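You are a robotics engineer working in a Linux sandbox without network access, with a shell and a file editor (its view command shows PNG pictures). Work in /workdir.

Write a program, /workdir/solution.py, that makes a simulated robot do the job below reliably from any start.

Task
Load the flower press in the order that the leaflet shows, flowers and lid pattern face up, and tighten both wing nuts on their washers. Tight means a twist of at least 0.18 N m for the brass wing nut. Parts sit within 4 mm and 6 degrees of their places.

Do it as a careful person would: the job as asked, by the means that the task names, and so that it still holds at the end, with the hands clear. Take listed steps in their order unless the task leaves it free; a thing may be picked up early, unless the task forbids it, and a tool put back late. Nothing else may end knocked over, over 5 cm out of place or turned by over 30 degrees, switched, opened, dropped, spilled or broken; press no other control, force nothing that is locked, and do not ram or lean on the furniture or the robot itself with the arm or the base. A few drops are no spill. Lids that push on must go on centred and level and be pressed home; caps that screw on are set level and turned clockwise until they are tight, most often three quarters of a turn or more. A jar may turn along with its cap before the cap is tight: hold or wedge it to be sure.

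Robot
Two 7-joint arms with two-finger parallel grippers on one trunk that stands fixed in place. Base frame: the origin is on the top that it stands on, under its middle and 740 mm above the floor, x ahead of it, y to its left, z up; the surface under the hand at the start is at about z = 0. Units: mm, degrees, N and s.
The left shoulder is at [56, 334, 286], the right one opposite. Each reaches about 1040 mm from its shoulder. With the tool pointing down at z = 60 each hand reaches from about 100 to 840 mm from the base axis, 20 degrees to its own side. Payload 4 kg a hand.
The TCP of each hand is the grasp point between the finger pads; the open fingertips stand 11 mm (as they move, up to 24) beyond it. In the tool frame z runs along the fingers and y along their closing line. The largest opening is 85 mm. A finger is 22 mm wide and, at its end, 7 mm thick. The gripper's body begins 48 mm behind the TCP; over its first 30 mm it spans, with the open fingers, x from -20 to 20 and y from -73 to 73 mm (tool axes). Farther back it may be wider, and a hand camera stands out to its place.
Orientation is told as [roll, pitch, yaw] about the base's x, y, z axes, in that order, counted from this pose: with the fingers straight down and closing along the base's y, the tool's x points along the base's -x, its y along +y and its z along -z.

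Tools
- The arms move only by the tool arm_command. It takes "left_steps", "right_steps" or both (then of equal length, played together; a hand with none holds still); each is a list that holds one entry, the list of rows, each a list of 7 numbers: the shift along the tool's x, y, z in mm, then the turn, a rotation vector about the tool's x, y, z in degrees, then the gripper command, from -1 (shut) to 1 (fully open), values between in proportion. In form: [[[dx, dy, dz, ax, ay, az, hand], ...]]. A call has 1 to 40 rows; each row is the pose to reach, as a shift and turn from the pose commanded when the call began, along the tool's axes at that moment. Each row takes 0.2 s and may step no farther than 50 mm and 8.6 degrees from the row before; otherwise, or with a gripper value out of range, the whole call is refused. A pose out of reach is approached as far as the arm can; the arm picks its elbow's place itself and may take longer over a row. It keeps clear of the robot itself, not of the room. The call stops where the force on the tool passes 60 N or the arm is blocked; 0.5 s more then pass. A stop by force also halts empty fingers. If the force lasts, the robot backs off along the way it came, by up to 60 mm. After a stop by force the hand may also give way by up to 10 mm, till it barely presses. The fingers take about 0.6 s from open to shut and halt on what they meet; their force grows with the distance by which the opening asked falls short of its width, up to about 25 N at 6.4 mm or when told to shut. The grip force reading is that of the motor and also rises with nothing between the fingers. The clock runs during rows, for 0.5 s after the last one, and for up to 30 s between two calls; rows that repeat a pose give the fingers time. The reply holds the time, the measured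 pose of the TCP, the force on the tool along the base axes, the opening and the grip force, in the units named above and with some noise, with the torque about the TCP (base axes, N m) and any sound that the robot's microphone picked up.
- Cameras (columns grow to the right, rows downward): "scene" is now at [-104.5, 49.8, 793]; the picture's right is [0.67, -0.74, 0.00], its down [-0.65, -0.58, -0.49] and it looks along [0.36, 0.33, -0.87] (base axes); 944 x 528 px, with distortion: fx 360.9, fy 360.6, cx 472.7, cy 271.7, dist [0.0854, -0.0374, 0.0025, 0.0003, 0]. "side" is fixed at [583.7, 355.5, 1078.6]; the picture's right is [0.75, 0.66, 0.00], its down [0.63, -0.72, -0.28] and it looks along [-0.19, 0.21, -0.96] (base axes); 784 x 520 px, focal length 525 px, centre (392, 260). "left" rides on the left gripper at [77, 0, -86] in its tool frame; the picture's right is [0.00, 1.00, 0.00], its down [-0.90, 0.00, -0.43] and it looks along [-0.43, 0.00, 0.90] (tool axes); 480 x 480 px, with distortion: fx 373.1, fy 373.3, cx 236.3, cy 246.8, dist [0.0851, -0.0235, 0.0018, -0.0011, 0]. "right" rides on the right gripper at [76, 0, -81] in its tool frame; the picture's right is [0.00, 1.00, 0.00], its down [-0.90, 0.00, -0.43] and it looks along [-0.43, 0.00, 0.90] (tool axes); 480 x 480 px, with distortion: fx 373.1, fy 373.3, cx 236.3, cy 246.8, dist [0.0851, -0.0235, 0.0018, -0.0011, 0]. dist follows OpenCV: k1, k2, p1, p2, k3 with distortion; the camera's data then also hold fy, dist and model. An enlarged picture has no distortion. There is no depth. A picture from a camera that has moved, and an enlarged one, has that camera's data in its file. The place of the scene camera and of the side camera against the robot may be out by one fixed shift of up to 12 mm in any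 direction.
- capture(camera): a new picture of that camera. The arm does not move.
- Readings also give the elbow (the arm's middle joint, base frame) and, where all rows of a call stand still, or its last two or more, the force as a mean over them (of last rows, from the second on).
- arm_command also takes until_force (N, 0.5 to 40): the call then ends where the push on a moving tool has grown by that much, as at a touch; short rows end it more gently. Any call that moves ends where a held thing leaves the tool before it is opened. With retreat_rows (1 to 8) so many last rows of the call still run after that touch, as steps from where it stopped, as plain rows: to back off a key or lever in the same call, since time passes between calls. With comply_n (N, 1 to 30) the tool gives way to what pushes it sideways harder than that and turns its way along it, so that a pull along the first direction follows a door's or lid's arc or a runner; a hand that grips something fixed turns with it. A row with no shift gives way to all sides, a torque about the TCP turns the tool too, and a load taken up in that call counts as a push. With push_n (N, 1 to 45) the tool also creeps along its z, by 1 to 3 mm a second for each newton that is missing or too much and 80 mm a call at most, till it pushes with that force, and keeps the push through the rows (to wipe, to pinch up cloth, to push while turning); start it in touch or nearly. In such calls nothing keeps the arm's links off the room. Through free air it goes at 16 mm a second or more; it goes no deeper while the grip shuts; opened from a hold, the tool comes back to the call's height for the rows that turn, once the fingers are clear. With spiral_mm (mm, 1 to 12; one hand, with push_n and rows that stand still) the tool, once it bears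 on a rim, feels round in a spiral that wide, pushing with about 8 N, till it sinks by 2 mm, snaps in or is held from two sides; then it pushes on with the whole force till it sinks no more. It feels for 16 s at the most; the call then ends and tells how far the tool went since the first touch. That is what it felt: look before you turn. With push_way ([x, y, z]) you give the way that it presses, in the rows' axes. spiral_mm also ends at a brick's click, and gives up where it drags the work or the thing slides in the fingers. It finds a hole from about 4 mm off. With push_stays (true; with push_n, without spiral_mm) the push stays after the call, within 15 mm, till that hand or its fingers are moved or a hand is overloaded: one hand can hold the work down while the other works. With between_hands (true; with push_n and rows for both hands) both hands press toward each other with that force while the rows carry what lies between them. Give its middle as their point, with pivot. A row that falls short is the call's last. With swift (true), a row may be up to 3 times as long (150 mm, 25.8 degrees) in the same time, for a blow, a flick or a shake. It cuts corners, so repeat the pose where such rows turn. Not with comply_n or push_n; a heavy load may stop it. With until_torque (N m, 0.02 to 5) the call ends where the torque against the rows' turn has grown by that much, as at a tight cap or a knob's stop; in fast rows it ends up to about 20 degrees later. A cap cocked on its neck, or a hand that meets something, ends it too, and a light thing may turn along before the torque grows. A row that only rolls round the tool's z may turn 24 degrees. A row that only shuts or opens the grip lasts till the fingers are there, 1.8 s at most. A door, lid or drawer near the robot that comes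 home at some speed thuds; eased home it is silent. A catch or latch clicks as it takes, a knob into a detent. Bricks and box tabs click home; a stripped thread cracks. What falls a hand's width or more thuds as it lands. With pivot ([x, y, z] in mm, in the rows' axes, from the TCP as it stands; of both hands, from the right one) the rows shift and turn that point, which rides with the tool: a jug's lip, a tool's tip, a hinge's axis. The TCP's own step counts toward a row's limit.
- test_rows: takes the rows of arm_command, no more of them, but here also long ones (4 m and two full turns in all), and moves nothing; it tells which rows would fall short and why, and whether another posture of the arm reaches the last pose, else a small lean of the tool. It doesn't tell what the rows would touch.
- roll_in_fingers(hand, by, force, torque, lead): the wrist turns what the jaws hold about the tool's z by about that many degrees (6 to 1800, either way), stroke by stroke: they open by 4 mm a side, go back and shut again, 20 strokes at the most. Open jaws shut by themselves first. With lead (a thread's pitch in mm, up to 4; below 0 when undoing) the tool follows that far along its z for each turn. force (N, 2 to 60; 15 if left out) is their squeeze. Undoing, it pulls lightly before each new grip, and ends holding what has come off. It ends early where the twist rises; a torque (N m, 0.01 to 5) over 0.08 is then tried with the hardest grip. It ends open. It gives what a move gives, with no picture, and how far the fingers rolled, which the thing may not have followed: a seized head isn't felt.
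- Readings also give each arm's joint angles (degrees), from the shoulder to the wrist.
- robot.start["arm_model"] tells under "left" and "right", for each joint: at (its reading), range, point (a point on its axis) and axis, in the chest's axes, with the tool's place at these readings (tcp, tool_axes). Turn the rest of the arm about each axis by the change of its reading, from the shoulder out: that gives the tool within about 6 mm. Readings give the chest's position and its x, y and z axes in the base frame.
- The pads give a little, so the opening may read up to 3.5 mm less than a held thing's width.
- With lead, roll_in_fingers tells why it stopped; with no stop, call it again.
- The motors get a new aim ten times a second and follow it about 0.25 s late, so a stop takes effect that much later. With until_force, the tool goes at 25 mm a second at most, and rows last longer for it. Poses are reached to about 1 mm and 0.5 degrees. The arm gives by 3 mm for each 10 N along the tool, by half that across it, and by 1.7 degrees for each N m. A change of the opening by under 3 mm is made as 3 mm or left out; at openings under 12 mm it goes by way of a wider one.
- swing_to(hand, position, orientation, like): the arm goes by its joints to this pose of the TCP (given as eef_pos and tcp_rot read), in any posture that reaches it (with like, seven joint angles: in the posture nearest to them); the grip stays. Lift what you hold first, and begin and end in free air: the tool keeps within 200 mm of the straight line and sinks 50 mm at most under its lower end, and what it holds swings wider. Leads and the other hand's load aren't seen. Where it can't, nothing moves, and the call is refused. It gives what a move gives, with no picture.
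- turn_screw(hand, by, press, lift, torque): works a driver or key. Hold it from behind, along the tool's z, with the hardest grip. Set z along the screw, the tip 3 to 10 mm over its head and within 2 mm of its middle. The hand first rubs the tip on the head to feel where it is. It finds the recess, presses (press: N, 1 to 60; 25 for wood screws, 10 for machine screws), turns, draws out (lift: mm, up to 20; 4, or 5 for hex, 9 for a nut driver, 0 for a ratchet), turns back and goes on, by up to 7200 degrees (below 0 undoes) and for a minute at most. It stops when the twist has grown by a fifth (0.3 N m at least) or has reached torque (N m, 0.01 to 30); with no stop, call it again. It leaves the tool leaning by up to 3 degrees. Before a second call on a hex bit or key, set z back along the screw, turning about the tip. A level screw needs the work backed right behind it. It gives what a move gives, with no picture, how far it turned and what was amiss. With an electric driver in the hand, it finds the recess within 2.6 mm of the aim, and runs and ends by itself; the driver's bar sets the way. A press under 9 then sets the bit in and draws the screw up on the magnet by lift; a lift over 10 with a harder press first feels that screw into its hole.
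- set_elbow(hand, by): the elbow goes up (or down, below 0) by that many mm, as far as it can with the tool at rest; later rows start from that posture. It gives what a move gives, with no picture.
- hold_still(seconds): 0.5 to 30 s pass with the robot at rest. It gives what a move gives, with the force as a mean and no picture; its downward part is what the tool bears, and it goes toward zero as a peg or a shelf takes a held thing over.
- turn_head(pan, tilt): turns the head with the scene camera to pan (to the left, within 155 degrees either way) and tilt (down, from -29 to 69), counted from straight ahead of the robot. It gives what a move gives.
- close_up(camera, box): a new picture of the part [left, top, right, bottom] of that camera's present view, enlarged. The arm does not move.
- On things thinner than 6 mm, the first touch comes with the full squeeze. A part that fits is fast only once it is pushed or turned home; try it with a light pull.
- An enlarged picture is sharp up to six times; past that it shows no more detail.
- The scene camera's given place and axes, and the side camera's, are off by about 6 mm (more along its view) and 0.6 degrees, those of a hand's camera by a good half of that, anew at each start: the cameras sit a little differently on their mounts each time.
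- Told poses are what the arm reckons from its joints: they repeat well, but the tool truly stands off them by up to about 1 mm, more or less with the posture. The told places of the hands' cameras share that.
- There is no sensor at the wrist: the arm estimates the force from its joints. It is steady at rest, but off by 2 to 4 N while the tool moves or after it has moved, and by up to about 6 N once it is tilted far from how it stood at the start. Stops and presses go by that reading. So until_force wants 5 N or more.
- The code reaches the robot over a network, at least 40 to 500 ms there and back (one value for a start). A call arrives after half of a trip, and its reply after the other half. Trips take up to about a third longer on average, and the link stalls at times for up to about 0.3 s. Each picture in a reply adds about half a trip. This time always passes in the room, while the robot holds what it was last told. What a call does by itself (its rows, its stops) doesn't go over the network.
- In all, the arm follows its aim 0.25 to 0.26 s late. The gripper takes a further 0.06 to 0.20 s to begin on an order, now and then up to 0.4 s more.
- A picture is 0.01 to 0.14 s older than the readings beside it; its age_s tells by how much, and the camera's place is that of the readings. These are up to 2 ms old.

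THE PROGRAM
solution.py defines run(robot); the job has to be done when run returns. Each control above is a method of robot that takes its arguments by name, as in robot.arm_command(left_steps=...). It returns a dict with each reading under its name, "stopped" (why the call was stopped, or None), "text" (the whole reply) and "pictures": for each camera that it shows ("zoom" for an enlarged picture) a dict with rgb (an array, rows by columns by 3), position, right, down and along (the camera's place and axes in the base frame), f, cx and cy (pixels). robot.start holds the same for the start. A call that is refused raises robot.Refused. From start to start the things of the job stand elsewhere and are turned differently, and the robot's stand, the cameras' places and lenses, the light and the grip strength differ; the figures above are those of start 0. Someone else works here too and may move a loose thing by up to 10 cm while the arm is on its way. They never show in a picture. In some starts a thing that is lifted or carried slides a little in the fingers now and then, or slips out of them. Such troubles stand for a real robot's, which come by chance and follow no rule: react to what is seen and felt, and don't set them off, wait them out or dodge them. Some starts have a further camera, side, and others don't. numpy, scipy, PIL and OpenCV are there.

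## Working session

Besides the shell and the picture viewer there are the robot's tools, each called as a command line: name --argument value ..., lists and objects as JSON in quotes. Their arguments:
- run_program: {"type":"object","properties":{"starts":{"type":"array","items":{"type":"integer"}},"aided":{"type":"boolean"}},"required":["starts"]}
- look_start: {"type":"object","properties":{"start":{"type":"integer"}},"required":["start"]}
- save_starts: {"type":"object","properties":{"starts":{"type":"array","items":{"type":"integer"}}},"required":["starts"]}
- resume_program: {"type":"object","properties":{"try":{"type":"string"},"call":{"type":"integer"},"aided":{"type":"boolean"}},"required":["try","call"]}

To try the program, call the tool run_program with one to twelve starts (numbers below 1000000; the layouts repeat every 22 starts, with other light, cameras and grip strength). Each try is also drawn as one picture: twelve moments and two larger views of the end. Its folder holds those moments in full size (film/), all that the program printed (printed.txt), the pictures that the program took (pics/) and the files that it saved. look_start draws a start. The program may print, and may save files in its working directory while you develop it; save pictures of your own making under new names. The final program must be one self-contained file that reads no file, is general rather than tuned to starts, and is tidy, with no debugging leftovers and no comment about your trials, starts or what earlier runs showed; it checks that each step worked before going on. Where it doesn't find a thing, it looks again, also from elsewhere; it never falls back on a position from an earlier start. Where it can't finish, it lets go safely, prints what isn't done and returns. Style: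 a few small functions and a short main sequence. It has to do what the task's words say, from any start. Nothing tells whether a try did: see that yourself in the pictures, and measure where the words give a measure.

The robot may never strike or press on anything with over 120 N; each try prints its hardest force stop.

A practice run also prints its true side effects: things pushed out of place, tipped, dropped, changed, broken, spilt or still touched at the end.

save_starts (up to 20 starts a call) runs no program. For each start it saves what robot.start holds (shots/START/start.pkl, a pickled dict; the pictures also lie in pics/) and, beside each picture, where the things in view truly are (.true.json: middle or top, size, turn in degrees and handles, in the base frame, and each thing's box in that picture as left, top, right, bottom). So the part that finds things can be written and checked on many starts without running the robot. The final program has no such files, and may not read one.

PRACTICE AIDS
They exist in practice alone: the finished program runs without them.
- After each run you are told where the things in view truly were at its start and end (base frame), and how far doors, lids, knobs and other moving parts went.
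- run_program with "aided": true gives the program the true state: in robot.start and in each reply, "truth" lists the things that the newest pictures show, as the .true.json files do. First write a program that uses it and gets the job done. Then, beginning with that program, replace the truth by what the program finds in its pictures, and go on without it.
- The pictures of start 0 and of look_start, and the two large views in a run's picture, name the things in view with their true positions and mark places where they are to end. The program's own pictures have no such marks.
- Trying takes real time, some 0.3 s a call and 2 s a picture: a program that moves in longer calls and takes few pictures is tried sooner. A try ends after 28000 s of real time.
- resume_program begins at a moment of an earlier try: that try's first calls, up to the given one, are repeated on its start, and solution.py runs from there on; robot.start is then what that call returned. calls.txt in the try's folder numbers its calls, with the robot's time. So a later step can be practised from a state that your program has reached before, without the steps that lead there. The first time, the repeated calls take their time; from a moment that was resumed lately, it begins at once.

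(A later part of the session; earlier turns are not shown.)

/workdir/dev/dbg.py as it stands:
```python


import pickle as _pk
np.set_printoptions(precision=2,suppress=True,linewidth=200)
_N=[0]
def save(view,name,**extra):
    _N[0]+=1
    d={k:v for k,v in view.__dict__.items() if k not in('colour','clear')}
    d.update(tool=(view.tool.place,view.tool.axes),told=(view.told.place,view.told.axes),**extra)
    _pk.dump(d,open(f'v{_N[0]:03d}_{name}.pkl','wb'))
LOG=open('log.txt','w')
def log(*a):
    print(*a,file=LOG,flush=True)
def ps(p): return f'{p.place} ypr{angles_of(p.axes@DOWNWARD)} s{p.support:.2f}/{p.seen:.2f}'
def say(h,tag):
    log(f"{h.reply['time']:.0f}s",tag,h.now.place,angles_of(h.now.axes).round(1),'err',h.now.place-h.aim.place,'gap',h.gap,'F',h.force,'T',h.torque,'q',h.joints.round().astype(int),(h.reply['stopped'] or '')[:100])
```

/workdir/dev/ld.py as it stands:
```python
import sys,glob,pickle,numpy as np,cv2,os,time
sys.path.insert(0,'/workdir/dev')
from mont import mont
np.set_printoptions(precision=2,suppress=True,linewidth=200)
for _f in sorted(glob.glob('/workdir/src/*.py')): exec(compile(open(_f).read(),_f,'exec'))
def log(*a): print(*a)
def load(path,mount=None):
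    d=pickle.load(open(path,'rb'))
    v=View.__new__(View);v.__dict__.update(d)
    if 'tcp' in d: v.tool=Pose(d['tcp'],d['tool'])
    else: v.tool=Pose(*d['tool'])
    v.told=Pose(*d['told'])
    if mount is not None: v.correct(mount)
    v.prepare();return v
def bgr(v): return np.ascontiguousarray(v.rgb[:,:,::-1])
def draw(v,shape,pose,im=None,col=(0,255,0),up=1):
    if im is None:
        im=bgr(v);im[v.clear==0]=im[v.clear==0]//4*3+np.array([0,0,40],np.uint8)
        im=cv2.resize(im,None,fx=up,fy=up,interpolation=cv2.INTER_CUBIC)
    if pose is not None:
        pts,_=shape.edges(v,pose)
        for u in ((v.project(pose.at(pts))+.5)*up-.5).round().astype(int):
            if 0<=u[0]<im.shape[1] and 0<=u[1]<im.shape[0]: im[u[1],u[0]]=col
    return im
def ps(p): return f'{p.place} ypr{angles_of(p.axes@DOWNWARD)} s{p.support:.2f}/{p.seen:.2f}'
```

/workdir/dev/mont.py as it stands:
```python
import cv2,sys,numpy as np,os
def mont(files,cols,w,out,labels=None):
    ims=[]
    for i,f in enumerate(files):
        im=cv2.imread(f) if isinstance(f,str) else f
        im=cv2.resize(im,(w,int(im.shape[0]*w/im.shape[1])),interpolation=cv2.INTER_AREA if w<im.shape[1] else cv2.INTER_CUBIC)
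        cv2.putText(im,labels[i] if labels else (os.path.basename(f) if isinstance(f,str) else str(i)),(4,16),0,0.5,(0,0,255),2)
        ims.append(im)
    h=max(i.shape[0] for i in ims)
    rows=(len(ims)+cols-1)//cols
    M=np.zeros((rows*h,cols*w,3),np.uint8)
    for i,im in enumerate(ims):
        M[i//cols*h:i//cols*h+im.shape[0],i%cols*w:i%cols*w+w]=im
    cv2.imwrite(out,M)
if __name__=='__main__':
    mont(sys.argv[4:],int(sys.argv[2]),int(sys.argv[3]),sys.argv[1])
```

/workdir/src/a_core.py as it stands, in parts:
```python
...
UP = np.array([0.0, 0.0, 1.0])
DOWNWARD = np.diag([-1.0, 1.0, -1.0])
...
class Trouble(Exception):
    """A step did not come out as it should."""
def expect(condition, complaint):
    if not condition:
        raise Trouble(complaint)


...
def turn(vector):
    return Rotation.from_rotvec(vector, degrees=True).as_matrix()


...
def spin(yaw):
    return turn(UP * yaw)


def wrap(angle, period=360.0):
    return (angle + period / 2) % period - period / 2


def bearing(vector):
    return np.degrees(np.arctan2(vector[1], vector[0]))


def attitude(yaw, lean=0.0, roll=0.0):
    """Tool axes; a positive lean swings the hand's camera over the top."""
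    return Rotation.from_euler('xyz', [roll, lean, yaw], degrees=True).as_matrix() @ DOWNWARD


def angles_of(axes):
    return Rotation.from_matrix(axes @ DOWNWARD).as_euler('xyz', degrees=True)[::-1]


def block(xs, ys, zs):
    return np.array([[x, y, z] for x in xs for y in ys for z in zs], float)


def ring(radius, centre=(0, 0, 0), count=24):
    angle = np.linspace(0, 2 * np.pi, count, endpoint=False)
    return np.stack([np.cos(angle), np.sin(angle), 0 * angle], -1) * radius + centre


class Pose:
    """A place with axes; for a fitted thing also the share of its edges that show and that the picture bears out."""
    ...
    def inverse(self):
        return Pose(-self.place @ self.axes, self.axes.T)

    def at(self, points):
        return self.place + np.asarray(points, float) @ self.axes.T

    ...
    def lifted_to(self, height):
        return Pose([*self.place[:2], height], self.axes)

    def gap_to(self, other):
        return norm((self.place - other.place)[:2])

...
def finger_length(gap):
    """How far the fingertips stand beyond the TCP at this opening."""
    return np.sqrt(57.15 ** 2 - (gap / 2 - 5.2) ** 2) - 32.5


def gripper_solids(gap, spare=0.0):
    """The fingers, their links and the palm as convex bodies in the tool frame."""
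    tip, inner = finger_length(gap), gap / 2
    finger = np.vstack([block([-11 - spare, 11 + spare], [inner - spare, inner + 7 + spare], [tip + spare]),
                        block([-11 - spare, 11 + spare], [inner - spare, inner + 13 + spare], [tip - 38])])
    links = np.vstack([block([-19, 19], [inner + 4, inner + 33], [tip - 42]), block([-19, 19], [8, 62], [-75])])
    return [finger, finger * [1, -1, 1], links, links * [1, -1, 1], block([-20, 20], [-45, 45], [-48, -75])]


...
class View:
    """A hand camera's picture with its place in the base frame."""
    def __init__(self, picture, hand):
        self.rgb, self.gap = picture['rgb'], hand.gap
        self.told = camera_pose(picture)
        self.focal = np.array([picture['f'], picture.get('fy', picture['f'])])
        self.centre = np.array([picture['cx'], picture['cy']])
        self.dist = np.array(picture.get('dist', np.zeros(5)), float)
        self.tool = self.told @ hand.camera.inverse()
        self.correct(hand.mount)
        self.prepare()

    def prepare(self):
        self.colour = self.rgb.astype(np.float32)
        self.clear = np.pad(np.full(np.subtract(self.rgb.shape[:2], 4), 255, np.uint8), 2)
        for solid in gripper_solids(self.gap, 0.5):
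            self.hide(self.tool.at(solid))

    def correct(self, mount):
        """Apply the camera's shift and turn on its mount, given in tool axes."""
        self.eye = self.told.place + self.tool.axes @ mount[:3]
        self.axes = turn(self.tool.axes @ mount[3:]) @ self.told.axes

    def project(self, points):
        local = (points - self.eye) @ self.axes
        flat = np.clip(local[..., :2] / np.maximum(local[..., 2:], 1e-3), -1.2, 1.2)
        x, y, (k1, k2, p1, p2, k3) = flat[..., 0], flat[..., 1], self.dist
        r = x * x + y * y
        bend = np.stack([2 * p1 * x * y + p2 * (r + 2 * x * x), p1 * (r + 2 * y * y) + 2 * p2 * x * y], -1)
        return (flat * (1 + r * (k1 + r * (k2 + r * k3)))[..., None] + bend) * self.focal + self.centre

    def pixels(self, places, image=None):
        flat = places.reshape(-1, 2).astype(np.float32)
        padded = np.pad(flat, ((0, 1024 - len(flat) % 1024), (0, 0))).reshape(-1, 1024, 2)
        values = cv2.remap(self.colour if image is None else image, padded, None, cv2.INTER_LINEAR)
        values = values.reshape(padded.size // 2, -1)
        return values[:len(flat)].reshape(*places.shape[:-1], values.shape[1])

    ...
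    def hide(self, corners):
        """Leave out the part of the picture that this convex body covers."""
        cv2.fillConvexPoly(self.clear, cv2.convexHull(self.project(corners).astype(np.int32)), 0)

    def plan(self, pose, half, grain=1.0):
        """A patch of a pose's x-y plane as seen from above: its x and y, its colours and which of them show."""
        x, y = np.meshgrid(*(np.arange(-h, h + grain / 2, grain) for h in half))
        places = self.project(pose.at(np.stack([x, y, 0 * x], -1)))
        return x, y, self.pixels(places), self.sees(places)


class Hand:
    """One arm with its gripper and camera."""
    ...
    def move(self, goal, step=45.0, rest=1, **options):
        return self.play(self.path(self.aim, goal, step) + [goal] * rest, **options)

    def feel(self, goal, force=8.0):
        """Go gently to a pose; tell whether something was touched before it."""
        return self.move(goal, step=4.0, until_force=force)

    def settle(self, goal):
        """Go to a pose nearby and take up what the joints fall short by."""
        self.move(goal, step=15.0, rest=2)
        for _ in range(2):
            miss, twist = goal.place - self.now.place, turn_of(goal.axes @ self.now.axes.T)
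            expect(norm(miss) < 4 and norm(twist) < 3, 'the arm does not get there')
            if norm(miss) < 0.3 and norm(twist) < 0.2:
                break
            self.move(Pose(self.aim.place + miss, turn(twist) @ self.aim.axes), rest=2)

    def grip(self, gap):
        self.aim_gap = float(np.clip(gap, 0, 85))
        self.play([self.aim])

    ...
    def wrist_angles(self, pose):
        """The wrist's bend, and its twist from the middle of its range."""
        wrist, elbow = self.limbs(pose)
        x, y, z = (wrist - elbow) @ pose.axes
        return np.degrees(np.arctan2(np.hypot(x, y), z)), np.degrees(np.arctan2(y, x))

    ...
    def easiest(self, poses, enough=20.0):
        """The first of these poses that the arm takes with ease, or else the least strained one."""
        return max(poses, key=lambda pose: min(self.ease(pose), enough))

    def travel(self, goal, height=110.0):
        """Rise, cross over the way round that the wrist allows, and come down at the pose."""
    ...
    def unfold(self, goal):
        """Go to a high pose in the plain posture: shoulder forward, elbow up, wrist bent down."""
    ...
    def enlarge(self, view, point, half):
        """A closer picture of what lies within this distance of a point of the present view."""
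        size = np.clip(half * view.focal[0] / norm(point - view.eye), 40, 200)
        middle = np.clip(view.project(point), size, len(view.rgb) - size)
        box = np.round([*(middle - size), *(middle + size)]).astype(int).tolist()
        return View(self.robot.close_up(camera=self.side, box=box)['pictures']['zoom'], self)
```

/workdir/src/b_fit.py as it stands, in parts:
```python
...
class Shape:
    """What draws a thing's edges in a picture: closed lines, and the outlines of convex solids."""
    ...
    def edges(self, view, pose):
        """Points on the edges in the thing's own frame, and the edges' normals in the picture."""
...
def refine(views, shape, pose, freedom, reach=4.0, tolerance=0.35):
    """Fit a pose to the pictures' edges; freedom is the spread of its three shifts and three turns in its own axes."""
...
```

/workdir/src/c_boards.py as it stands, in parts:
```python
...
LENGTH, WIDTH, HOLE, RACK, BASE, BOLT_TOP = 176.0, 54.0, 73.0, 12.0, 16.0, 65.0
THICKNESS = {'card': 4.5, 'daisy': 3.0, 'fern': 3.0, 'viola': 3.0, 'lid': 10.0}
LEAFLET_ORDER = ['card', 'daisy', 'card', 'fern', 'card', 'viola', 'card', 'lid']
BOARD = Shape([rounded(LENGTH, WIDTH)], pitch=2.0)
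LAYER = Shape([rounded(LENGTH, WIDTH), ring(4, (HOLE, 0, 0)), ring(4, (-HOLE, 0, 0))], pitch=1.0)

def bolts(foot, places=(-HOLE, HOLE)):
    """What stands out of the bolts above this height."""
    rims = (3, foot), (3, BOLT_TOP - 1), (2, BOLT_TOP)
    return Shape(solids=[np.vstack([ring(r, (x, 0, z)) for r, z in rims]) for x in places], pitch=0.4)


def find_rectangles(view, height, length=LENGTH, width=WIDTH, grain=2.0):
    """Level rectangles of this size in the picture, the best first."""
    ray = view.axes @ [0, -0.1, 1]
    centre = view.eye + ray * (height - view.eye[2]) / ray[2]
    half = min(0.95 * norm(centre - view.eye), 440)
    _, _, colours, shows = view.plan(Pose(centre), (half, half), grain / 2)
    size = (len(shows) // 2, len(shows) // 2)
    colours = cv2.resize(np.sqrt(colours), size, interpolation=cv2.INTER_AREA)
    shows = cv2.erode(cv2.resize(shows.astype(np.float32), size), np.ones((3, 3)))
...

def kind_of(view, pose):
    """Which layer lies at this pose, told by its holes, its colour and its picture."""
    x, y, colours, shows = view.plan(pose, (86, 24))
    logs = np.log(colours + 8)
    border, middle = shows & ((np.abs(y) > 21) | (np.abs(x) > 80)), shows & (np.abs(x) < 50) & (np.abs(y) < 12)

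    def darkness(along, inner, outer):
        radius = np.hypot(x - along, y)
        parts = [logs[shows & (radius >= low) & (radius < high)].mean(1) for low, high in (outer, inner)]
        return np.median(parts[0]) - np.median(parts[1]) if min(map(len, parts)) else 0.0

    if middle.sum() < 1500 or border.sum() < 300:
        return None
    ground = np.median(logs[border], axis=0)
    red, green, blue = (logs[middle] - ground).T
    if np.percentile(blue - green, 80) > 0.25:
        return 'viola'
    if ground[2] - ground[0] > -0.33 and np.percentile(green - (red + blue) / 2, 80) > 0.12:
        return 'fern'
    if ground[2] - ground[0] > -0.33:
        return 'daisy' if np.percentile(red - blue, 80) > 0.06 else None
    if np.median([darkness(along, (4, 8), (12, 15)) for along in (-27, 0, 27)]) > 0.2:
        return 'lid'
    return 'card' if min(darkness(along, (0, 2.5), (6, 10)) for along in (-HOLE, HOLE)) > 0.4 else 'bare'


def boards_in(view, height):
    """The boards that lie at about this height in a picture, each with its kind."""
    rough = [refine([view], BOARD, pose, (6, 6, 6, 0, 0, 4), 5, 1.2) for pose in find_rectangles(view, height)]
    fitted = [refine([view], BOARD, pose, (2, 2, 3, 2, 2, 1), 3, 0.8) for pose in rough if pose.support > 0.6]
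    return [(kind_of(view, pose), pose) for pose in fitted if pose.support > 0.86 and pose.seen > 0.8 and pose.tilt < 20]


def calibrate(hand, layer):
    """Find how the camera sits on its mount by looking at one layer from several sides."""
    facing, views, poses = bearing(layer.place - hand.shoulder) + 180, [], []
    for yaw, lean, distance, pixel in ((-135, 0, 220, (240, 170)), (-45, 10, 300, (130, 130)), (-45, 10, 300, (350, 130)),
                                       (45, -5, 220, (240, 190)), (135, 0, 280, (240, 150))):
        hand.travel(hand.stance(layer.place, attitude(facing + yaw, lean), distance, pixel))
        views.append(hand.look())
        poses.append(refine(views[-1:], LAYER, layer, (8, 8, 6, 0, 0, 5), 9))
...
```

```bash
cd /workdir; grep -v '^  board' runs/010_start0/log.txt | cut -c1-190 | head -14; echo ...; tail -22 runs/010_start0/log.txt | cut -c1-190; grep -c board runs/010_start0/log.txt
```

```text
mount [  2.47   0.85  -3.01  -0.27  -0.06   0.09 658.6  399.9    3.54] misfit 0.7097081951820144 2.0702217320205705
press [422.5  598.7   15.42] ypr[110.65  -0.3   -0.22] s0.99/1.00 | [422.69 598.69   0.  ] ypr[110.7   0.    0. ] s0.97/0.50
layer card [643.05 648.32  16.8 ] ypr[ 3.48 -0.53  0.24] s0.93/1.00 card 0 180
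40s at grip [642.8 648.8  31.3] [-176.5    0.1   -0.1] err [-0.25  0.48  0.17] gap 72.5 F [0.2 0.4 0.9] T [-0.07 -0.03  0.09] q [-31  64  -6  51   6  65  22] 
42s gripped [642.9 648.8  31.5] [-176.5    0.1    0. ] err [-0.15  0.48  0.37] gap 54.0 F [0.  0.5 1.2] T [-0.08 -0.03  0.09] q [-31  64  -6  51   6  66  22] 
held [ 1.17 -0.21 15.19] ypr[-179.99    0.25    0.02] s0.00/0.00 0.98 0.67 54.0
held [ 1.24 -0.26 15.4 ] ypr[-179.98    0.38    0.3 ] s0.00/0.00 0.99 0.68 54.0
50s over [422.  599.8  88.4] [110.5   0.5  -0.3] err [ 0.11  0.14 -0.06] gap 54.0 F [ 0.5  0.5 -0.6] T [-0.08  0.16 -0.1 ] q [-55  38 -27 102  23  45  86] 
52s entered [422.2 600.   73.6] [110.5   0.5  -0.3] err [ 0.31  0.34 -0.36] gap 54.0 F [-0.1  0.7  2. ] T [-0.16  0.04  0.2 ] q [-55  40 -26 103  24  43  85] 
held [ 1.24 -0.24 15.48] ypr[-179.98    0.27    0.12] s0.00/0.00 0.99 0.68 54.0
through [421.91 598.49  58.63] ypr[-69.53  -0.26   0.34] s0.00/0.00 [np.float64(0.67), np.float64(0.93)]
55s down [421.8 600.1  37.5] [110.5   0.5  -0.3] err [-0.09  0.44  0.01] gap 54.0 F [ 0.6 -0.1  0.8] T [0.07 0.03 0.06] q [-53  43 -24 104  26  38  83] 
press [421.77 599.11  20.09] ypr[111.    -0.04  -0.14] s0.99/1.00 | [421.99 598.88   0.  ] ypr[110.82   0.     0.  ] s0.84/0.50
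DONE card bare -0.4089221386144217 0.1485392066864058
...
DONE card bare -0.16174220909558557 0.6354624148410639
layer fern [648.17 565.54  15.79] ypr[ 3.49 -0.53  0.26] s0.94/1.00 fern 0 180
118s at grip [647.7 565.9  31.5] [-176.6   -0.2    0. ] err [-0.47  0.36 -0.12] gap 72.0 F [0.9 0.  0.7] T [0.03 0.1  0.08] q [-25  60  -6  60   6  60  15] 
119s gripped [647.8 565.9  31.9] [-176.6   -0.1    0. ] err [-0.37  0.36  0.28] gap 54.0 F [1.  0.  0.7] T [0.06 0.07 0.09] q [-25  60  -6  60   6  60  15] 
held [ 1.13 -0.24 16.73] ypr[179.86  -0.05   0.1 ] s0.00/0.00 0.98 0.69 54.0
held [ 1.14 -0.22 16.92] ypr[179.87  -0.07   0.1 ] s0.00/0.00 0.99 0.7 54.0
126s over [423.3 598.1  87.8] [-69.7   0.   -0.1] err [-0.09  0.01 -0.12] gap 54.0 F [-0.3  0.2  0. ] T [ 0.14 -0.02  0.04] q [-24  36  19 103 -16  44 -59] 
128s entered [423.5 598.4  74.9] [-69.7   0.   -0.1] err [ 0.11  0.31 -0.02] gap 54.0 F [1.4 0.2 0.5] T [0.07 0.19 0.24] q [-24  37  18 104 -16  42 -59] 
held [ 1.13 -0.36 16.9 ] ypr[179.87  -0.16   1.23] s0.00/0.00 1.0 0.7 54.0
through [422.98 598.56  57.95] ypr[110.39  -0.27  -1.06] s0.00/0.00 [np.float64(0.78), np.float64(0.62)]
130s down [423.8 598.1  48.8] [-69.7   0.   -0.1] err [ 0.41  0.01 -0.25] gap 54.0 F [0.6 0.8 0.6] T [-0.24  0.01  0.17] q [-25  40  17 105 -18  38 -58] 
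press [423.3  598.51  31.08] ypr[110.38  -0.49   0.09] s1.00/1.00 | [422.95 599.23   0.  ] ypr[110.15   0.     0.  ] s0.83/0.50
DONE fern fern 0.0752743212930902 0.4955148576203517
layer card [185.12 585.61  16.77] ypr[175.36   0.46  -0.04] s0.93/1.00 card -12 0
141s at grip [189.7 584.9  31.5] [175.5 -12.1  -0.2] err [ 0.36 -0.36 -0.4 ] gap 72.0 F [0.7 0.1 0. ] T [-0.07  0.04  0.03] q [-49  33   4 131  21  23  38] 
142s gripped [189.7 584.9  31.6] [175.5 -12.1  -0.2] err [ 0.36 -0.36 -0.3 ] gap 54.0 F [ 0.7 -0.1  0.2] T [-0.06  0.06  0.02] q [-49  33   4 131  21  23  38] 
held [-0.64 -0.19 16.41] ypr[ 0.09 12.05 -0.21] s0.00/0.00 0.97 0.81 54.0
held [-0.13 -0.2  16.29] ypr[ 0.12 11.82 -0.11] s0.00/0.00 0.91 0.82 54.0
152s over [422.1 602.6  88.6] [-69.6 -11.7  -0.3] err [-0.52  0.09  0.25] gap 54.0 F [-0.2  0.   0.2] T [-0.01  0.11  0.08] q [-33  38  18  99 -27  53 -45] 
154s entered [422.7 602.8  73.7] [-69.6 -11.7  -0.3] err [ 0.08  0.29 -0.15] gap 54.0 F [0.3 1.9 0.2] T [0.01 0.16 0.07] q [-33  40  17  99 -28  51 -44] 
held [ 0.1 -0.2 16.4] ypr[-0.08 16.37 -0.2 ] s0.00/0.00 0.85 0.82 54.0
through [424.09 598.38  57.88] ypr[-69.68   4.76  -0.19] s0.00/0.00 [np.float64(0.73), np.float64(0.2)]
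10
```

```bash
cd /workdir; ls runs/010_start0 | tr '\n' ' '; python3 - <<'E'
exec(open('dev/ld.py').read())
import glob
ims=[]
fs=sorted(glob.glob('runs/010_start0/v*_bolt.pkl'))
for a,b in zip(fs[::2],fs[1::2]):
    vs=[load(a),load(b)];top=vs[1].top
    f=refine(vs,bolts(top),Pose(*vs[1].level),(1,1,0,0,0,.7),1.6,.25)
    ims+=[draw(v,bolts(top),f) for v in vs]
ims=ims[:2]+ims[4:]
for f in sorted(glob.glob('runs/010_start0/v*_entered.pkl'))[-2:]+sorted(glob.glob('runs/010_start0/v*_hover.pkl'))[-2:]: ims.append(draw(load(f),None,None))
mont(ims,4,400,'view/a.png')
E
```

```text
calls.txt film film.png log.txt pics printed.txt solution.py v001_bolt.pkl v002_bolt.pkl v003_hover.pkl v004_entered.pkl v005_bolt.pkl v006_bolt.pkl v007_hover.pkl v008_entered.pkl v009_bolt.pkl v010_bolt.pkl v011_hover.pkl v012_entered.pkl v013_bolt.pkl v014_bolt.pkl v015_hover.pkl v016_entered.pkl v017_bolt.pkl v018_bolt.pkl v019_hover.pkl v020_entered.pkl 
```

View /workdir/view/a.png

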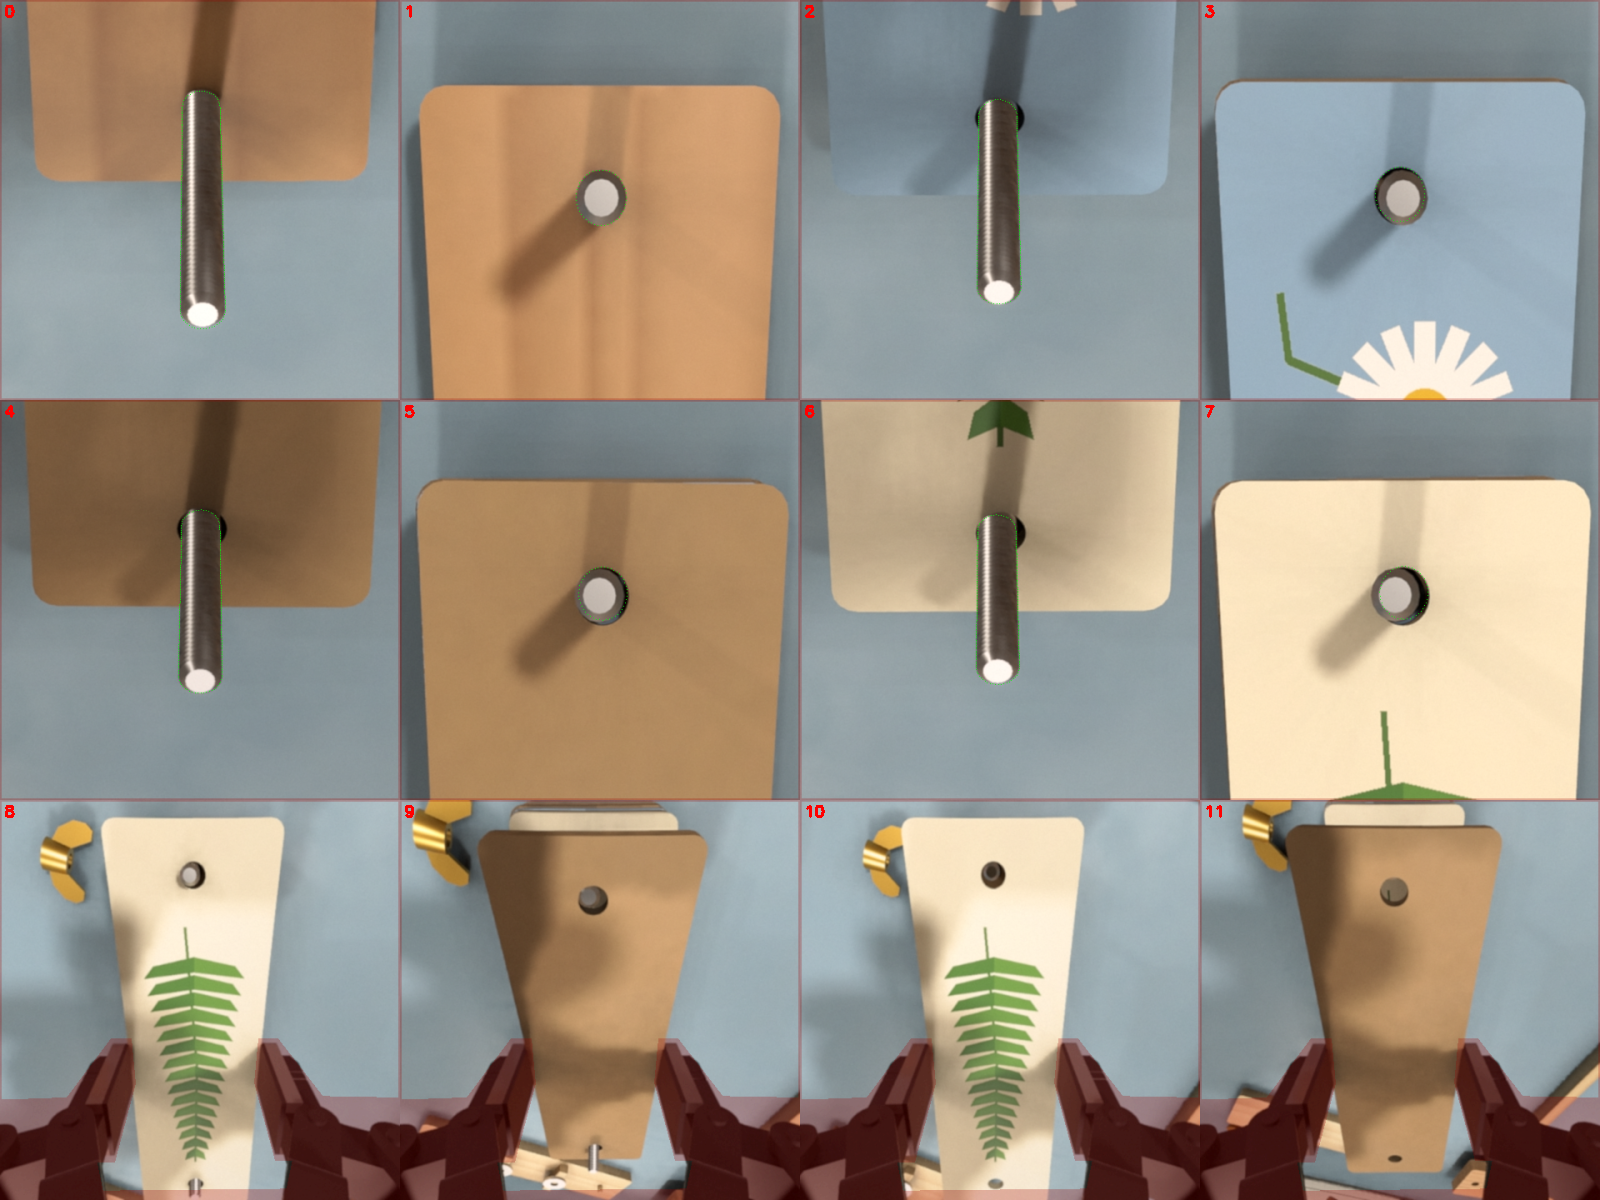

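```bash
cd /workdir; cat >> src/b_fit.py <<'E'


def seek(view, shape, poses, radius, step):
    """The one of these poses, shifted level by up to this radius, whose edges the picture shows best."""
    grid = np.arange(-radius, radius + step / 2, step)
    shifts = block(grid, grid, [0])
    shifts, best = shifts[norm(shifts, axis=1) <= radius + 1e-6], (-1.0, None)
    blur = max(0.6 * step * view.focal[0] / norm(poses[0].place - view.eye), 0.8)
    smooth = cv2.GaussianBlur(np.sqrt(view.colour), (0, 0), blur)
    slopes = [cv2.Sobel(smooth, cv2.CV_32F, *order) * blur / 8 * (view.clear[..., None] > 0) for order in ((1, 0), (0, 1))]
    for pose in poses:
        points, normals = shape.edges(view, pose)
        points, normals = (values[::len(values) // 120 + 1] for values in (points, normals))
        places = view.project(pose.at(points)) + (view.project(pose.place + shifts) - view.project(pose.place))[:, None]
        right, down = (view.pixels(places, slope) for slope in slopes)
        across = norm(right * normals[:, :1] + down * normals[:, 1:], axis=2)
        along = norm(down * normals[:, :1] - right * normals[:, 1:], axis=2)
        scores = np.sqrt(np.clip((across - along) / 0.6, 0, 1)).mean(1)
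        best = max(best, (scores.max(), pose + shifts[scores.argmax()]), key=lambda entry: entry[0])
    best[1].support = best[0]
    return best[1]
E
python3 - <<'E'
s=open('src/a_core.py').read()
s=s.replace("block([-19, 19], [8, 62], [-75])])","block([-19, 19], [inner + 4, 62], [-55])])").replace("links * [1, -1, 1], block([-20, 20], [-45, 45], [-48, -75])]","links * [1, -1, 1]]").replace("The fingers, their links and the palm as","The fingers and their links as")
a=s.index("    def settle(");b=s.index("    def grip(")
s=s[:a]+'''    def trimmed(self, goal):
        """The aim that makes up for what the joints fell short by in the last move."""
        expect(norm(self.aim.place - self.now.place) < 4, 'the arm does not get there')
        return self.aim @ self.now.inverse() @ goal

    def sink(self, goal):
        """Come straight down to a pose exactly."""
        self.move(goal + UP * 9, step=10.0)
        for height in (4, 0):
            self.move(self.trimmed(goal + UP * height), rest=2)

'''+s[b:]
open('src/a_core.py','w').write(s)
s=open('src/c_boards.py').read()
a=s.index("def bolts(");b=s.index("def find_rect")
s=s[:a]+'''def bolt(height):
    """What stands out of a bolt, down to this far under its flat tip."""
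    return Shape([ring(2)], [np.vstack([ring(3, UP * -height), ring(3, UP * -1), ring(2)])], pitch=0.3)


BOLT_END = bolt(3)


'''+s[b:]
open('src/c_boards.py','w').write(s)
E
cat > dev/t5.py <<'E'
exec(open('dev/ld.py').read())
ims=[]
fs=sorted(glob.glob(sys.argv[1]+'/v*_bolt.pkl'))
for a,b in zip(fs[::2],fs[1::2]):
    vs=[load(a),load(b)];top=vs[1].top;level=Pose(*vs[1].level)
    out=[]
    for v,x in zip(vs,(-73,73)):
        g=level@Pose([x,0,65])
        p=seek(v,BOLT_END,[g],2.4,.2);q=refine([v],BOLT_END,p,(.5,.5,0,0,0,0),.4,.15)
        out.append(q);print((q.place-g.place)@level.axes,round(p.support,2),round(q.support,2),end=' ')
        im=draw(v,BOLT_END,q,up=2);c=(v.project(q.place)*2).astype(int);ims.append(im[max(c[1]-120,0):c[1]+120,max(c[0]-120,0):c[0]+120])
    print('span',round(out[0].gap_to(out[1]),2),(out[0].place+out[1].place)/2)
mont(ims,6,200,'view/a.png')
E
time python3 dev/t5.py runs/010_start0
```

```text
[ 0.25 -0.24  0.  ] 0.8 0.86 [-0.11 -0.12  0.  ] 0.97 1.0 span 145.64 [422.64 598.84  65.  ]
[-0.1  0.6  0. ] 0.94 1.0 [-0.01 -0.31  0.  ] 0.77 0.82 span 146.1 [421.66 599.    65.  ]
[0.57 0.07 0.  ] 0.79 0.86 [ 0.25 -0.32  0.  ] 0.97 0.97 span 145.68 [422.44 598.9   65.  ]
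[ 0.79 -0.09  0.  ] 0.79 0.82 [0.58 0.19 0.  ] 0.95 0.95 span 145.79 [422.6  598.87  65.  ]
[0.99 0.37 0.  ] 0.8 0.84 [0.6  0.85 0.  ] 0.97 0.98 span 145.61 [422.45 599.04  65.  ]
real	0m0.773s
user	0m0.857s
sys	0m0.127s
```

View /workdir/view/a.png

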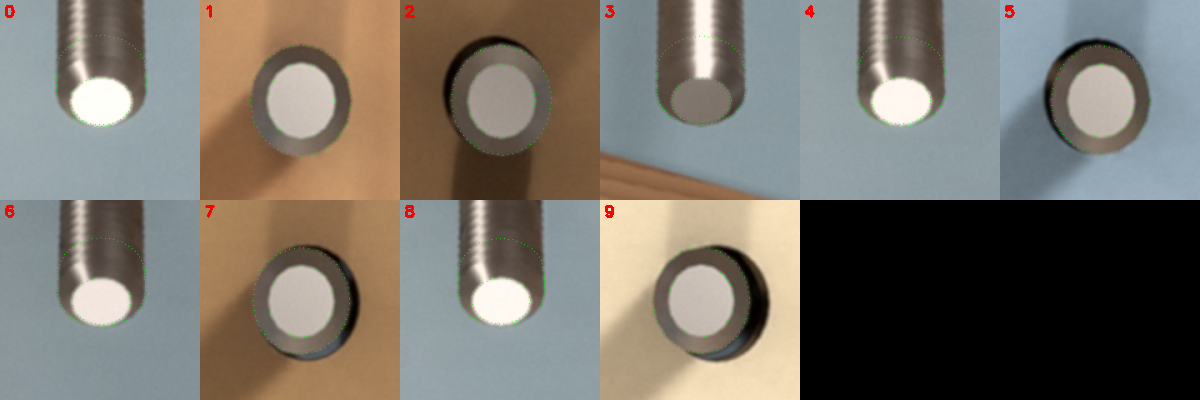

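```bash
cd /workdir; grep '^  board' runs/010_start0/log.txt | cut -c1-120; cat runs/010_start0/calls.txt | head -24 | cut -c1-130
```

```text
  board lid [659.88 398.16  21.7 ] ypr[ 3.46  0.24 -0.93] s0.96/1.00 0.34
  board bare [424.61 595.77  12.7 ] ypr[110.76   0.63  -1.1 ] s1.00/1.00 0.75
  board fern [647.3  562.86  19.48] ypr[ 3.6   0.99 -0.08] s1.00/1.00 0.28
  board card [644.91 645.56  14.14] ypr[3.64 0.24 0.37] s0.92/1.00 0.37
  board card [655.06 480.4   15.64] ypr[ 3.52  0.35 -0.93] s0.95/1.00 0.37
  board card [173.49 417.78  13.33] ypr[175.6    0.33   0.25] s0.92/1.00 0.35
  board bare [422.82 596.57  12.59] ypr[110.87   0.05  -0.59] s0.97/1.00 0.8
  board viola [192.96 665.52  12.21] ypr[175.48   0.38  -3.65] s0.97/1.00 0.5
  board card [186.74 583.19  13.14] ypr[175.54  -0.47  -0.41] s0.97/1.00 0.51
  board daisy [179.98 500.47  11.76] ypr[175.55   0.2    2.42] s1.00/1.00 0.5
1 2.6 s arm_command
2 2.7 s capture
3 6.6 s arm_command
4 6.7 s capture
5 16.9 s arm_command
6 16.9 s capture
7 20.3 s arm_command
8 20.4 s capture
9 22.1 s arm_command
10 22.2 s capture
11 25.5 s arm_command
12 25.6 s capture
13 28.9 s arm_command
14 29.1 s capture
15 31.8 s arm_command
16 31.9 s capture
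17 32.1 s close_up
18 32.2 s close_up
19 33.3 s arm_command
20 37.0 s arm_command
21 37.1 s capture
22 38.2 s arm_command
23 40.2 s arm_command
24 41.7 s arm_command
```

```bash
cd /workdir; python3 - <<'E'
s=open('src/c_boards.py').read()
s=s[:s.index('def kind_of')]
s+='''def kind_of(view, pose):
    """Which layer lies at this pose, told by its colour and its picture."""
    x, y, colours, shows = view.plan(pose, (86, 24))
    logs = np.log(colours + 8)
    border, middle = shows & ((np.abs(y) > 21) | (np.abs(x) > 80)), shows & (np.abs(x) < 50) & (np.abs(y) < 12)
    if middle.sum() < 1500 or border.sum() < 300:
        return None
    ground = np.median(logs[border], axis=0)
    red, green, blue = (logs[middle] - ground).T
    if np.percentile(blue - green, 80) > 0.25:
        return 'viola'
    if ground[2] - ground[0] > -0.33 and np.percentile(green - (red + blue) / 2, 80) > 0.12:
        return 'fern'
    if ground[2] - ground[0] > -0.33:
        return 'daisy' if np.percentile(red - blue, 80) > 0.06 else None
    return 'lid' if np.median([darkness(view, pose, along, 6, 13.5) for along in (-27, 0, 27)]) > 0.2 else 'card'


def darkness(view, pose, along, inner, outer):
    """How much darker a board is on a small circle than on a larger one round it."""
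    rings = [np.log(view.pixels(view.project(pose.at(ring(radius, (along, 0, 0))))) + 8) for radius in (outer, inner)]
    return np.median(rings[0].mean(1)) - np.median(rings[1].mean(1))


def has_holes(view, pose):
    return min(darkness(view, pose, along, 1.5, 8) for along in (-HOLE, HOLE)) > 0.4


def boards_in(view, height):
    """The boards that lie at about this height in a picture."""
    rough = [refine([view], BOARD, pose, (6, 6, 6, 0, 0, 4), 5, 1.2) for pose in find_rectangles(view, height)]
    fitted = [refine([view], BOARD, pose, (2, 2, 3, 2, 2, 1), 3, 0.8) for pose in rough if pose.support > 0.6]
    return [pose for pose in fitted if pose.support > 0.86 and pose.seen > 0.8 and pose.tilt < 20]


def bolt_tip(hand, view, guess, radius=6.0):
    """The flat tip of a bolt near this pose, found in an enlarged picture."""
    close = hand.enlarge(view, guess.place, radius + 10)
    tip = refine([close], BOLT_END, seek(close, BOLT_END, [guess], radius, 0.25), (0.5, 0.5, 0, 0, 0, 0), 0.4, 0.15)
    if tip.support < 0.7:
        save(close, 'tipbad', guess=(guess.place, guess.axes))
    return tip


def bolts_in(hand, view, guess):
    """The press as its two bolts show it, their known spacing giving the height; None if they are not there."""
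    tips = [bolt_tip(hand, view, guess @ Pose([x, 0, BOLT_TOP])) for x in (-HOLE, HOLE)]
    line = tips[1].place - tips[0].place
    middle = view.eye + (tips[0].place + line / 2 - view.eye) * 2 * HOLE / norm(line)
    press = Pose(middle - UP * BOLT_TOP, spin(bearing(line)))
    log('bolts', ps(press), [round(tip.support, 2) for tip in tips], round(norm(line), 2))
    return press if min(tip.support for tip in tips) > 0.6 and abs(norm(line) - 2 * HOLE) < 5 else None
'''
open('src/c_boards.py','w').write(s)
s=open('src/a_core.py').read()
s=s.replace("""        self.correct(hand.mount)
        self.prepare()
""","""        self.correct(hand.mount)
        self.prepare()
""")
s=s.replace("""        return View(self.robot.close_up(camera=self.side, box=box)['pictures']['zoom'], self)""","""        return View(self.robot.close_up(camera=self.side, box=box)['pictures']['zoom'], self)""")
open('src/a_core.py','w').write(s)
E
cat > src/d_bench.py <<'E'


class Bench:
    """What is known of the work, and the looks that keep it up to date."""

    def __init__(self, hand):
        self.hand, self.press, self.top = hand, None, BASE
        self.layers, self.stacks = [], []
        self.held, self.load, self.way_back = None, None, None

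    def take(self, held, load, way_back):
        """Note what the fingers hold: its pose in the tool frame, its corners, and where it can be put down."""
        self.held, self.load, self.way_back = held, load, way_back

    def release(self, gap):
        self.hand.grip(gap)
        self.held = None

    def look(self):
        view = self.hand.look()
        if self.held:
            view.hide((view.tool @ self.held).at(self.load))
        return view

    def look_at(self, point, distance):
        """Look down at a point with as little turning of the hand as the arm's reach allows."""
        hand, yaw = self.hand, angles_of(self.hand.aim.axes)[0]
        turns = sorted(((k, lean) for k in range(-180, 180, 20) for lean in (10, 0, 22, -12, 35)),
                       key=lambda turn: abs(turn[0]) + 5 * abs(turn[1] - 8))
        goal = hand.easiest(hand.stance(point, attitude(yaw + k, lean), distance) for k, lean in turns)
        hand.unfold(goal) if distance > 400 else hand.travel(goal)
        return self.look()

    def take_in(self, view):
        """Note the loose layers that a picture shows, and the boards that may be the press."""
        for pose in boards_in(view, BASE) + (boards_in(view, self.top) if self.top > BASE + 10 else []):
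            self.layers = [(kind, known) for kind, known in self.layers if known.gap_to(pose) > 25]
            shaft = bolt(BOLT_TOP - self.top)
            shafts = np.mean([refine([view], shaft, pose @ Pose([x, 0, BOLT_TOP - self.top]), (1, 1, 0, 0, 0, 0), 1.5, 0.7).support
                              for x in (-HOLE, HOLE)])
            holed = has_holes(view, pose)
            log('  board', kind_of(view, pose), ps(pose), round(shafts, 2), holed)
            if holed and not (self.press and self.press.gap_to(pose) < 4):
                self.layers.append((kind_of(view, pose), pose))
            if abs(pose.place[2] - self.top) < 15 and shafts > (0.65 if holed else 0.4):
                self.stacks.append(Pose([*pose.place[:2], 0], spin(pose.yaw), shafts))

    def survey(self, found, near=None):
        """Look over the arm's side of the table, first round a likely place, until the thing is found."""
        hand = self.hand
        spots = [hand.shoulder * [1, 1, 0] + spin(hand.sign * angle) @ [radius, 0, 15]
                 for angle, radius in ((25, 520), (55, 300), (-5, 520), (45, 680), (80, 450), (15, 720), (20, 280))]
        for spot, distance in ([] if near is None else [(near, 340)]) + [(spot, 480) for spot in spots]:
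            view = self.look_at(spot, distance)
            self.take_in(view)
            if found(view):
                return
        raise Trouble('not all that is needed can be seen')

    def measure_press(self, guess):
        """Look at the bolts from above, or past both sides of a held layer; tell the picture if they are there."""
        hand, crosswise = self.hand, self.held is not None and np.ptp(self.load) > 100
        yaw = round(wrap(angles_of(hand.aim.axes)[0] - guess.yaw) / 180) * 180 + 90 * crosswise
        back = Pose([-30, 0, -80] if crosswise else [0, 0, -100])
        hand.travel(hand.easiest(guess @ Pose(UP * BOLT_TOP, attitude(yaw + flip)) @ back for flip in (0, 180)))
        view = self.look()
        press = bolts_in(hand, view, guess)
        if press:
            self.press = press
            self.layers = [(kind, known) for kind, known in self.layers if known.gap_to(press) > 4]
            return view
        return None

    def find_press(self):
        """Measure the press where it was, or search for it; tell the last picture of it."""
        views = [self.press and self.measure_press(self.press)]

        def found(_):
            while self.stacks and not views[-1]:
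                self.stacks.sort(key=lambda pose: pose.support)
                views.append(self.measure_press(self.stacks.pop()))
            return views[-1]

        if not views[-1]:
            self.stacks = []
            self.survey(found, self.press and self.press.place)
        return views[-1]

    def calibrate(self):
        """Find how the camera sits on its mount by looking at the bolts from several sides."""
        hand, views, goals = self.hand, [], []
        stances = [self.press @ Pose(UP * BOLT_TOP, attitude(yaw, lean)) @ Pose([0, 0, -back]) for yaw, lean, back in
                   ((0, 0, 50), (0, -15, 130), (90, 20, 110), (180, 0, 50), (180, 15, 130), (270, -10, 110))]
        ends = block([-HOLE, HOLE], [0], [BOLT_TOP])
        for stance in sorted((pose for pose in stances if hand.ease(pose) > 0), key=lambda pose: hand.wrist_angles(pose)[1]):
            hand.travel(stance)
            view = hand.look()
            board = refine([view], BOARD, self.press + UP * self.top, (8, 8, 6, 0, 0, 3), 10, 0.8)
            press = bolts_in(hand, view, board + UP * -self.top)
            if press:
                views.append(view)
                goals.append(view.project(press.at(ends)))
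        expect(len(views) > 3, 'the press is not where it was')

        def misfit(values):
            points = Pose([*values[6:8], 0], spin(values[8])).at(ends)
            for view in views:
                view.correct(values[:6])
            errors = [(view.project(points) - goal).ravel() * 2 for view, goal in zip(views, goals)]
            return np.concatenate(errors + [values[:6] / [3, 3, 3, 0.5, 0.5, 0.5]])

        fit = optimize.least_squares(misfit, [*hand.mount, *self.press.place[:2], self.press.yaw], loss='soft_l1')
        log('mount', fit.x, 'misfit', np.abs(fit.fun).mean(), np.abs(fit.fun).max(), len(views))
        expect(np.abs(fit.fun).max() < 6, 'the press has moved between the looks')
        hand.mount = fit.x[:6]
E
cat > src/e_layers.py <<'E'


# Loading the layers

def edge_grip(layer, thickness, lean, flip):
    """The tool's pose that holds a layer by the middle of its long edges."""
    dip = thickness + 1.5 - 6 * abs(np.sin(np.radians(lean)))
    return layer @ Pose([0, 0, -dip], attitude(flip, lean)) @ Pose([0, 0, -finger_length(WIDTH)])


def easiest_grip(bench, layer, thickness):
    """How well the arm can take a layer and bring it to the press, and with which lean and from which end."""
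    hand, seat = bench.hand, bench.press + UP * (bench.top + thickness)

    def ease(pose, lean, flip):
        grip = edge_grip(pose, thickness, lean, flip)
        return min(hand.ease(grip), hand.ease(grip.lifted_to(105)))

    return max((min(ease(layer, lean, flip), max(ease(seat, lean, 0), ease(seat, lean, 180)), 16.0)
                - abs(lean) / 10 + ease(layer, lean, flip) / 1000, lean, flip) for lean in range(-36, 37, 6) for flip in (0, 180))


def find_layer(bench, kind):
    """Hover over a loose layer of this kind; tell its pose and the pose that grips it."""
    hand, thickness, last = bench.hand, THICKNESS[kind], None
    for _ in range(5):
        if kind not in dict(bench.layers):
            bench.survey(lambda _: kind in dict(bench.layers), last and last.place)
        last = max((pose for k, pose in bench.layers if k == kind), key=lambda pose: easiest_grip(bench, pose, thickness))
        bench.layers = [(k, known) for k, known in bench.layers if known is not last]
        _, lean, flip = easiest_grip(bench, last, thickness)
        hand.travel(edge_grip(last, thickness, lean, flip) @ Pose([0, 0, -110]))
        view = hand.look()
        pose = refine([view], LAYER, last, (8, 8, 6, 0, 0, 4), 9)
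        pose = refine([view], LAYER, pose, (2, 2, 3, 2, 2, 1), 2, 0.5)
        log('layer', kind, ps(pose), kind_of(view, pose), lean, flip)
        if pose.support > 0.75 and kind_of(view, pose) == kind and has_holes(view, pose):
            pose = pose if pose.tilt > 2 else Pose(pose.place, spin(pose.yaw))
            return pose, edge_grip(pose, thickness, lean, flip)
        bench.take_in(view)
    raise Trouble(f'no {kind} layer is to be found')


def check_layer(bench):
    """Measure how the layer sits in the fingers; tell the picture."""
    view = bench.hand.look()
    expect(abs(bench.hand.gap - WIDTH) < 4, 'the layer is not in the fingers')
    for slide, pitch in ((slide, pitch) for slide in (0, 10, -10) for pitch in (0, 6, -6, 14, -14, 24, -24)):
        pose = refine([view], LAYER, view.tool @ bench.held @ Pose([slide, 0, 0], turn([0, pitch, 0])), (6, 1, 3, 1, 4, 1), 7)
        pose = refine([view], LAYER, pose, (1, 1, 1, 1, 1, 1), 1.5)
        log('held', ps(view.tool.inverse() @ pose @ Pose([0, 0, 0], DOWNWARD))[:-11], round(pose.support, 2), round(pose.seen, 2), bench.hand.gap)
        if pose.support > 0.75:
            bench.held = view.tool.inverse() @ pose
            return view
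    save(view, 'heldbad')
    raise Trouble('the layer sits badly in the fingers')


def pick_layer(bench, kind):
    """Take a layer up by its long edges."""
    hand = bench.hand
    hand.grip(72)
    layer, grip = find_layer(bench, kind)
    hand.move(grip @ Pose([0, 0, -22]), rest=0)
    expect(not hand.feel(grip), 'the fingers met something beside the layer')
    hand.grip(WIDTH - 6)
    say(hand, 'gripped')
    bench.take(grip.inverse() @ layer, block([-90, 90], [-29, 29], [0, -THICKNESS[kind]]), grip + UP * 2)
    hand.move(grip + UP * 12, step=6)
    check_layer(bench)


def thread_layer(bench, kind):
    """Lower the held layer over both bolts and let it go on the stack."""
    hand, thickness = bench.hand, THICKNESS[kind]

    def tool_at(height, flip):
        return bench.press @ Pose([0, 0, height + thickness], spin(flip)) @ bench.held.inverse()

    flip = max((0, 180), key=lambda flip: min(hand.ease(tool_at(z, flip)) for z in (bench.top, BOLT_TOP + 15)))
    hover = tool_at(BOLT_TOP + 15, flip)
    hand.travel(hover, hover.place[2])
    check_layer(bench)
    hand.sink(tool_at(BOLT_TOP + 2, flip))
    touched = hand.feel(hand.trimmed(tool_at(BOLT_TOP - thickness - 7, flip)))
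    say(hand, 'entered')
    view = check_layer(bench)
    layer = view.tool @ bench.held
    holes = layer.at(block([-HOLE, HOLE], [0], [-thickness]))
    log('through', ps(bench.press.inverse() @ layer)[:-11])
    expect(not touched and holes[:, 2].max() < bench.press.place[2] + BOLT_TOP - 2.5, 'the layer caught on a bolt')
    near = min((bench.press @ Pose([x, 0, BOLT_TOP]) for x in (-HOLE, HOLE)), key=lambda tip: norm(tip.place - view.eye))
    tip = bolt_tip(hand, view, near, 3.0)
    log('tip', (tip.place - near.place) @ bench.press.axes, round(tip.support, 2))
    expect(tip.support > 0.6, 'the bolts have not come through the layer')
    fingertips = bench.held.inverse().at(block([-11, 11], [0], [finger_length(WIDTH)]))
    hand.feel(hand.trimmed(tool_at(bench.top + 0.7 - min(fingertips[:, 2].min() + thickness, 0), flip)))
    say(hand, 'down')
    bench.release(72)


def layer_is_on(bench, kind):
    """Whether a layer of this kind lies face up on the stack, over both bolts."""
    view = bench.find_press()
    seat = bench.press + UP * (bench.top + THICKNESS[kind])
    board = refine([view], BOARD, refine([view], BOARD, seat, (2, 2, 3, 0, 0, 1), 3, 0.6), (1, 1, 2, 2, 2, 1), 2, 0.6)
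    off = seat.inverse() @ board
    log('ON?', kind, kind_of(view, board), ps(off), round(board.support, 2))
    return board.support > 0.8 and kind_of(view, board) == kind and norm(off.place[:2]) < 3 and abs(off.place[2]) < 2 and off.tilt < 2


def load_layer(bench, kind):
    pick_layer(bench, kind)
    thread_layer(bench, kind)
    expect(layer_is_on(bench, kind), 'not on')
    bench.top += THICKNESS[kind]
E
cat > dev/main1.py <<'E'
def run(robot):
    hand=Hand(robot,'left' if robot.start['pictures']['scene']['along'][1]>0 else 'right')
    bench=Bench(hand)
    bench.survey(lambda _: bench.stacks and len(bench.layers)>=8)
    bench.press=max(bench.stacks,key=lambda p:p.support)
    bench.calibrate()
    bench.find_press()
    for kind in LEAFLET_ORDER:
        load_layer(bench,kind)
    say(hand,'end')
E
cat src/*.py dev/dbg.py dev/main1.py > solution.py; python3 -c "import solution"; rm -f log.txt
```

```text
(no output)
```

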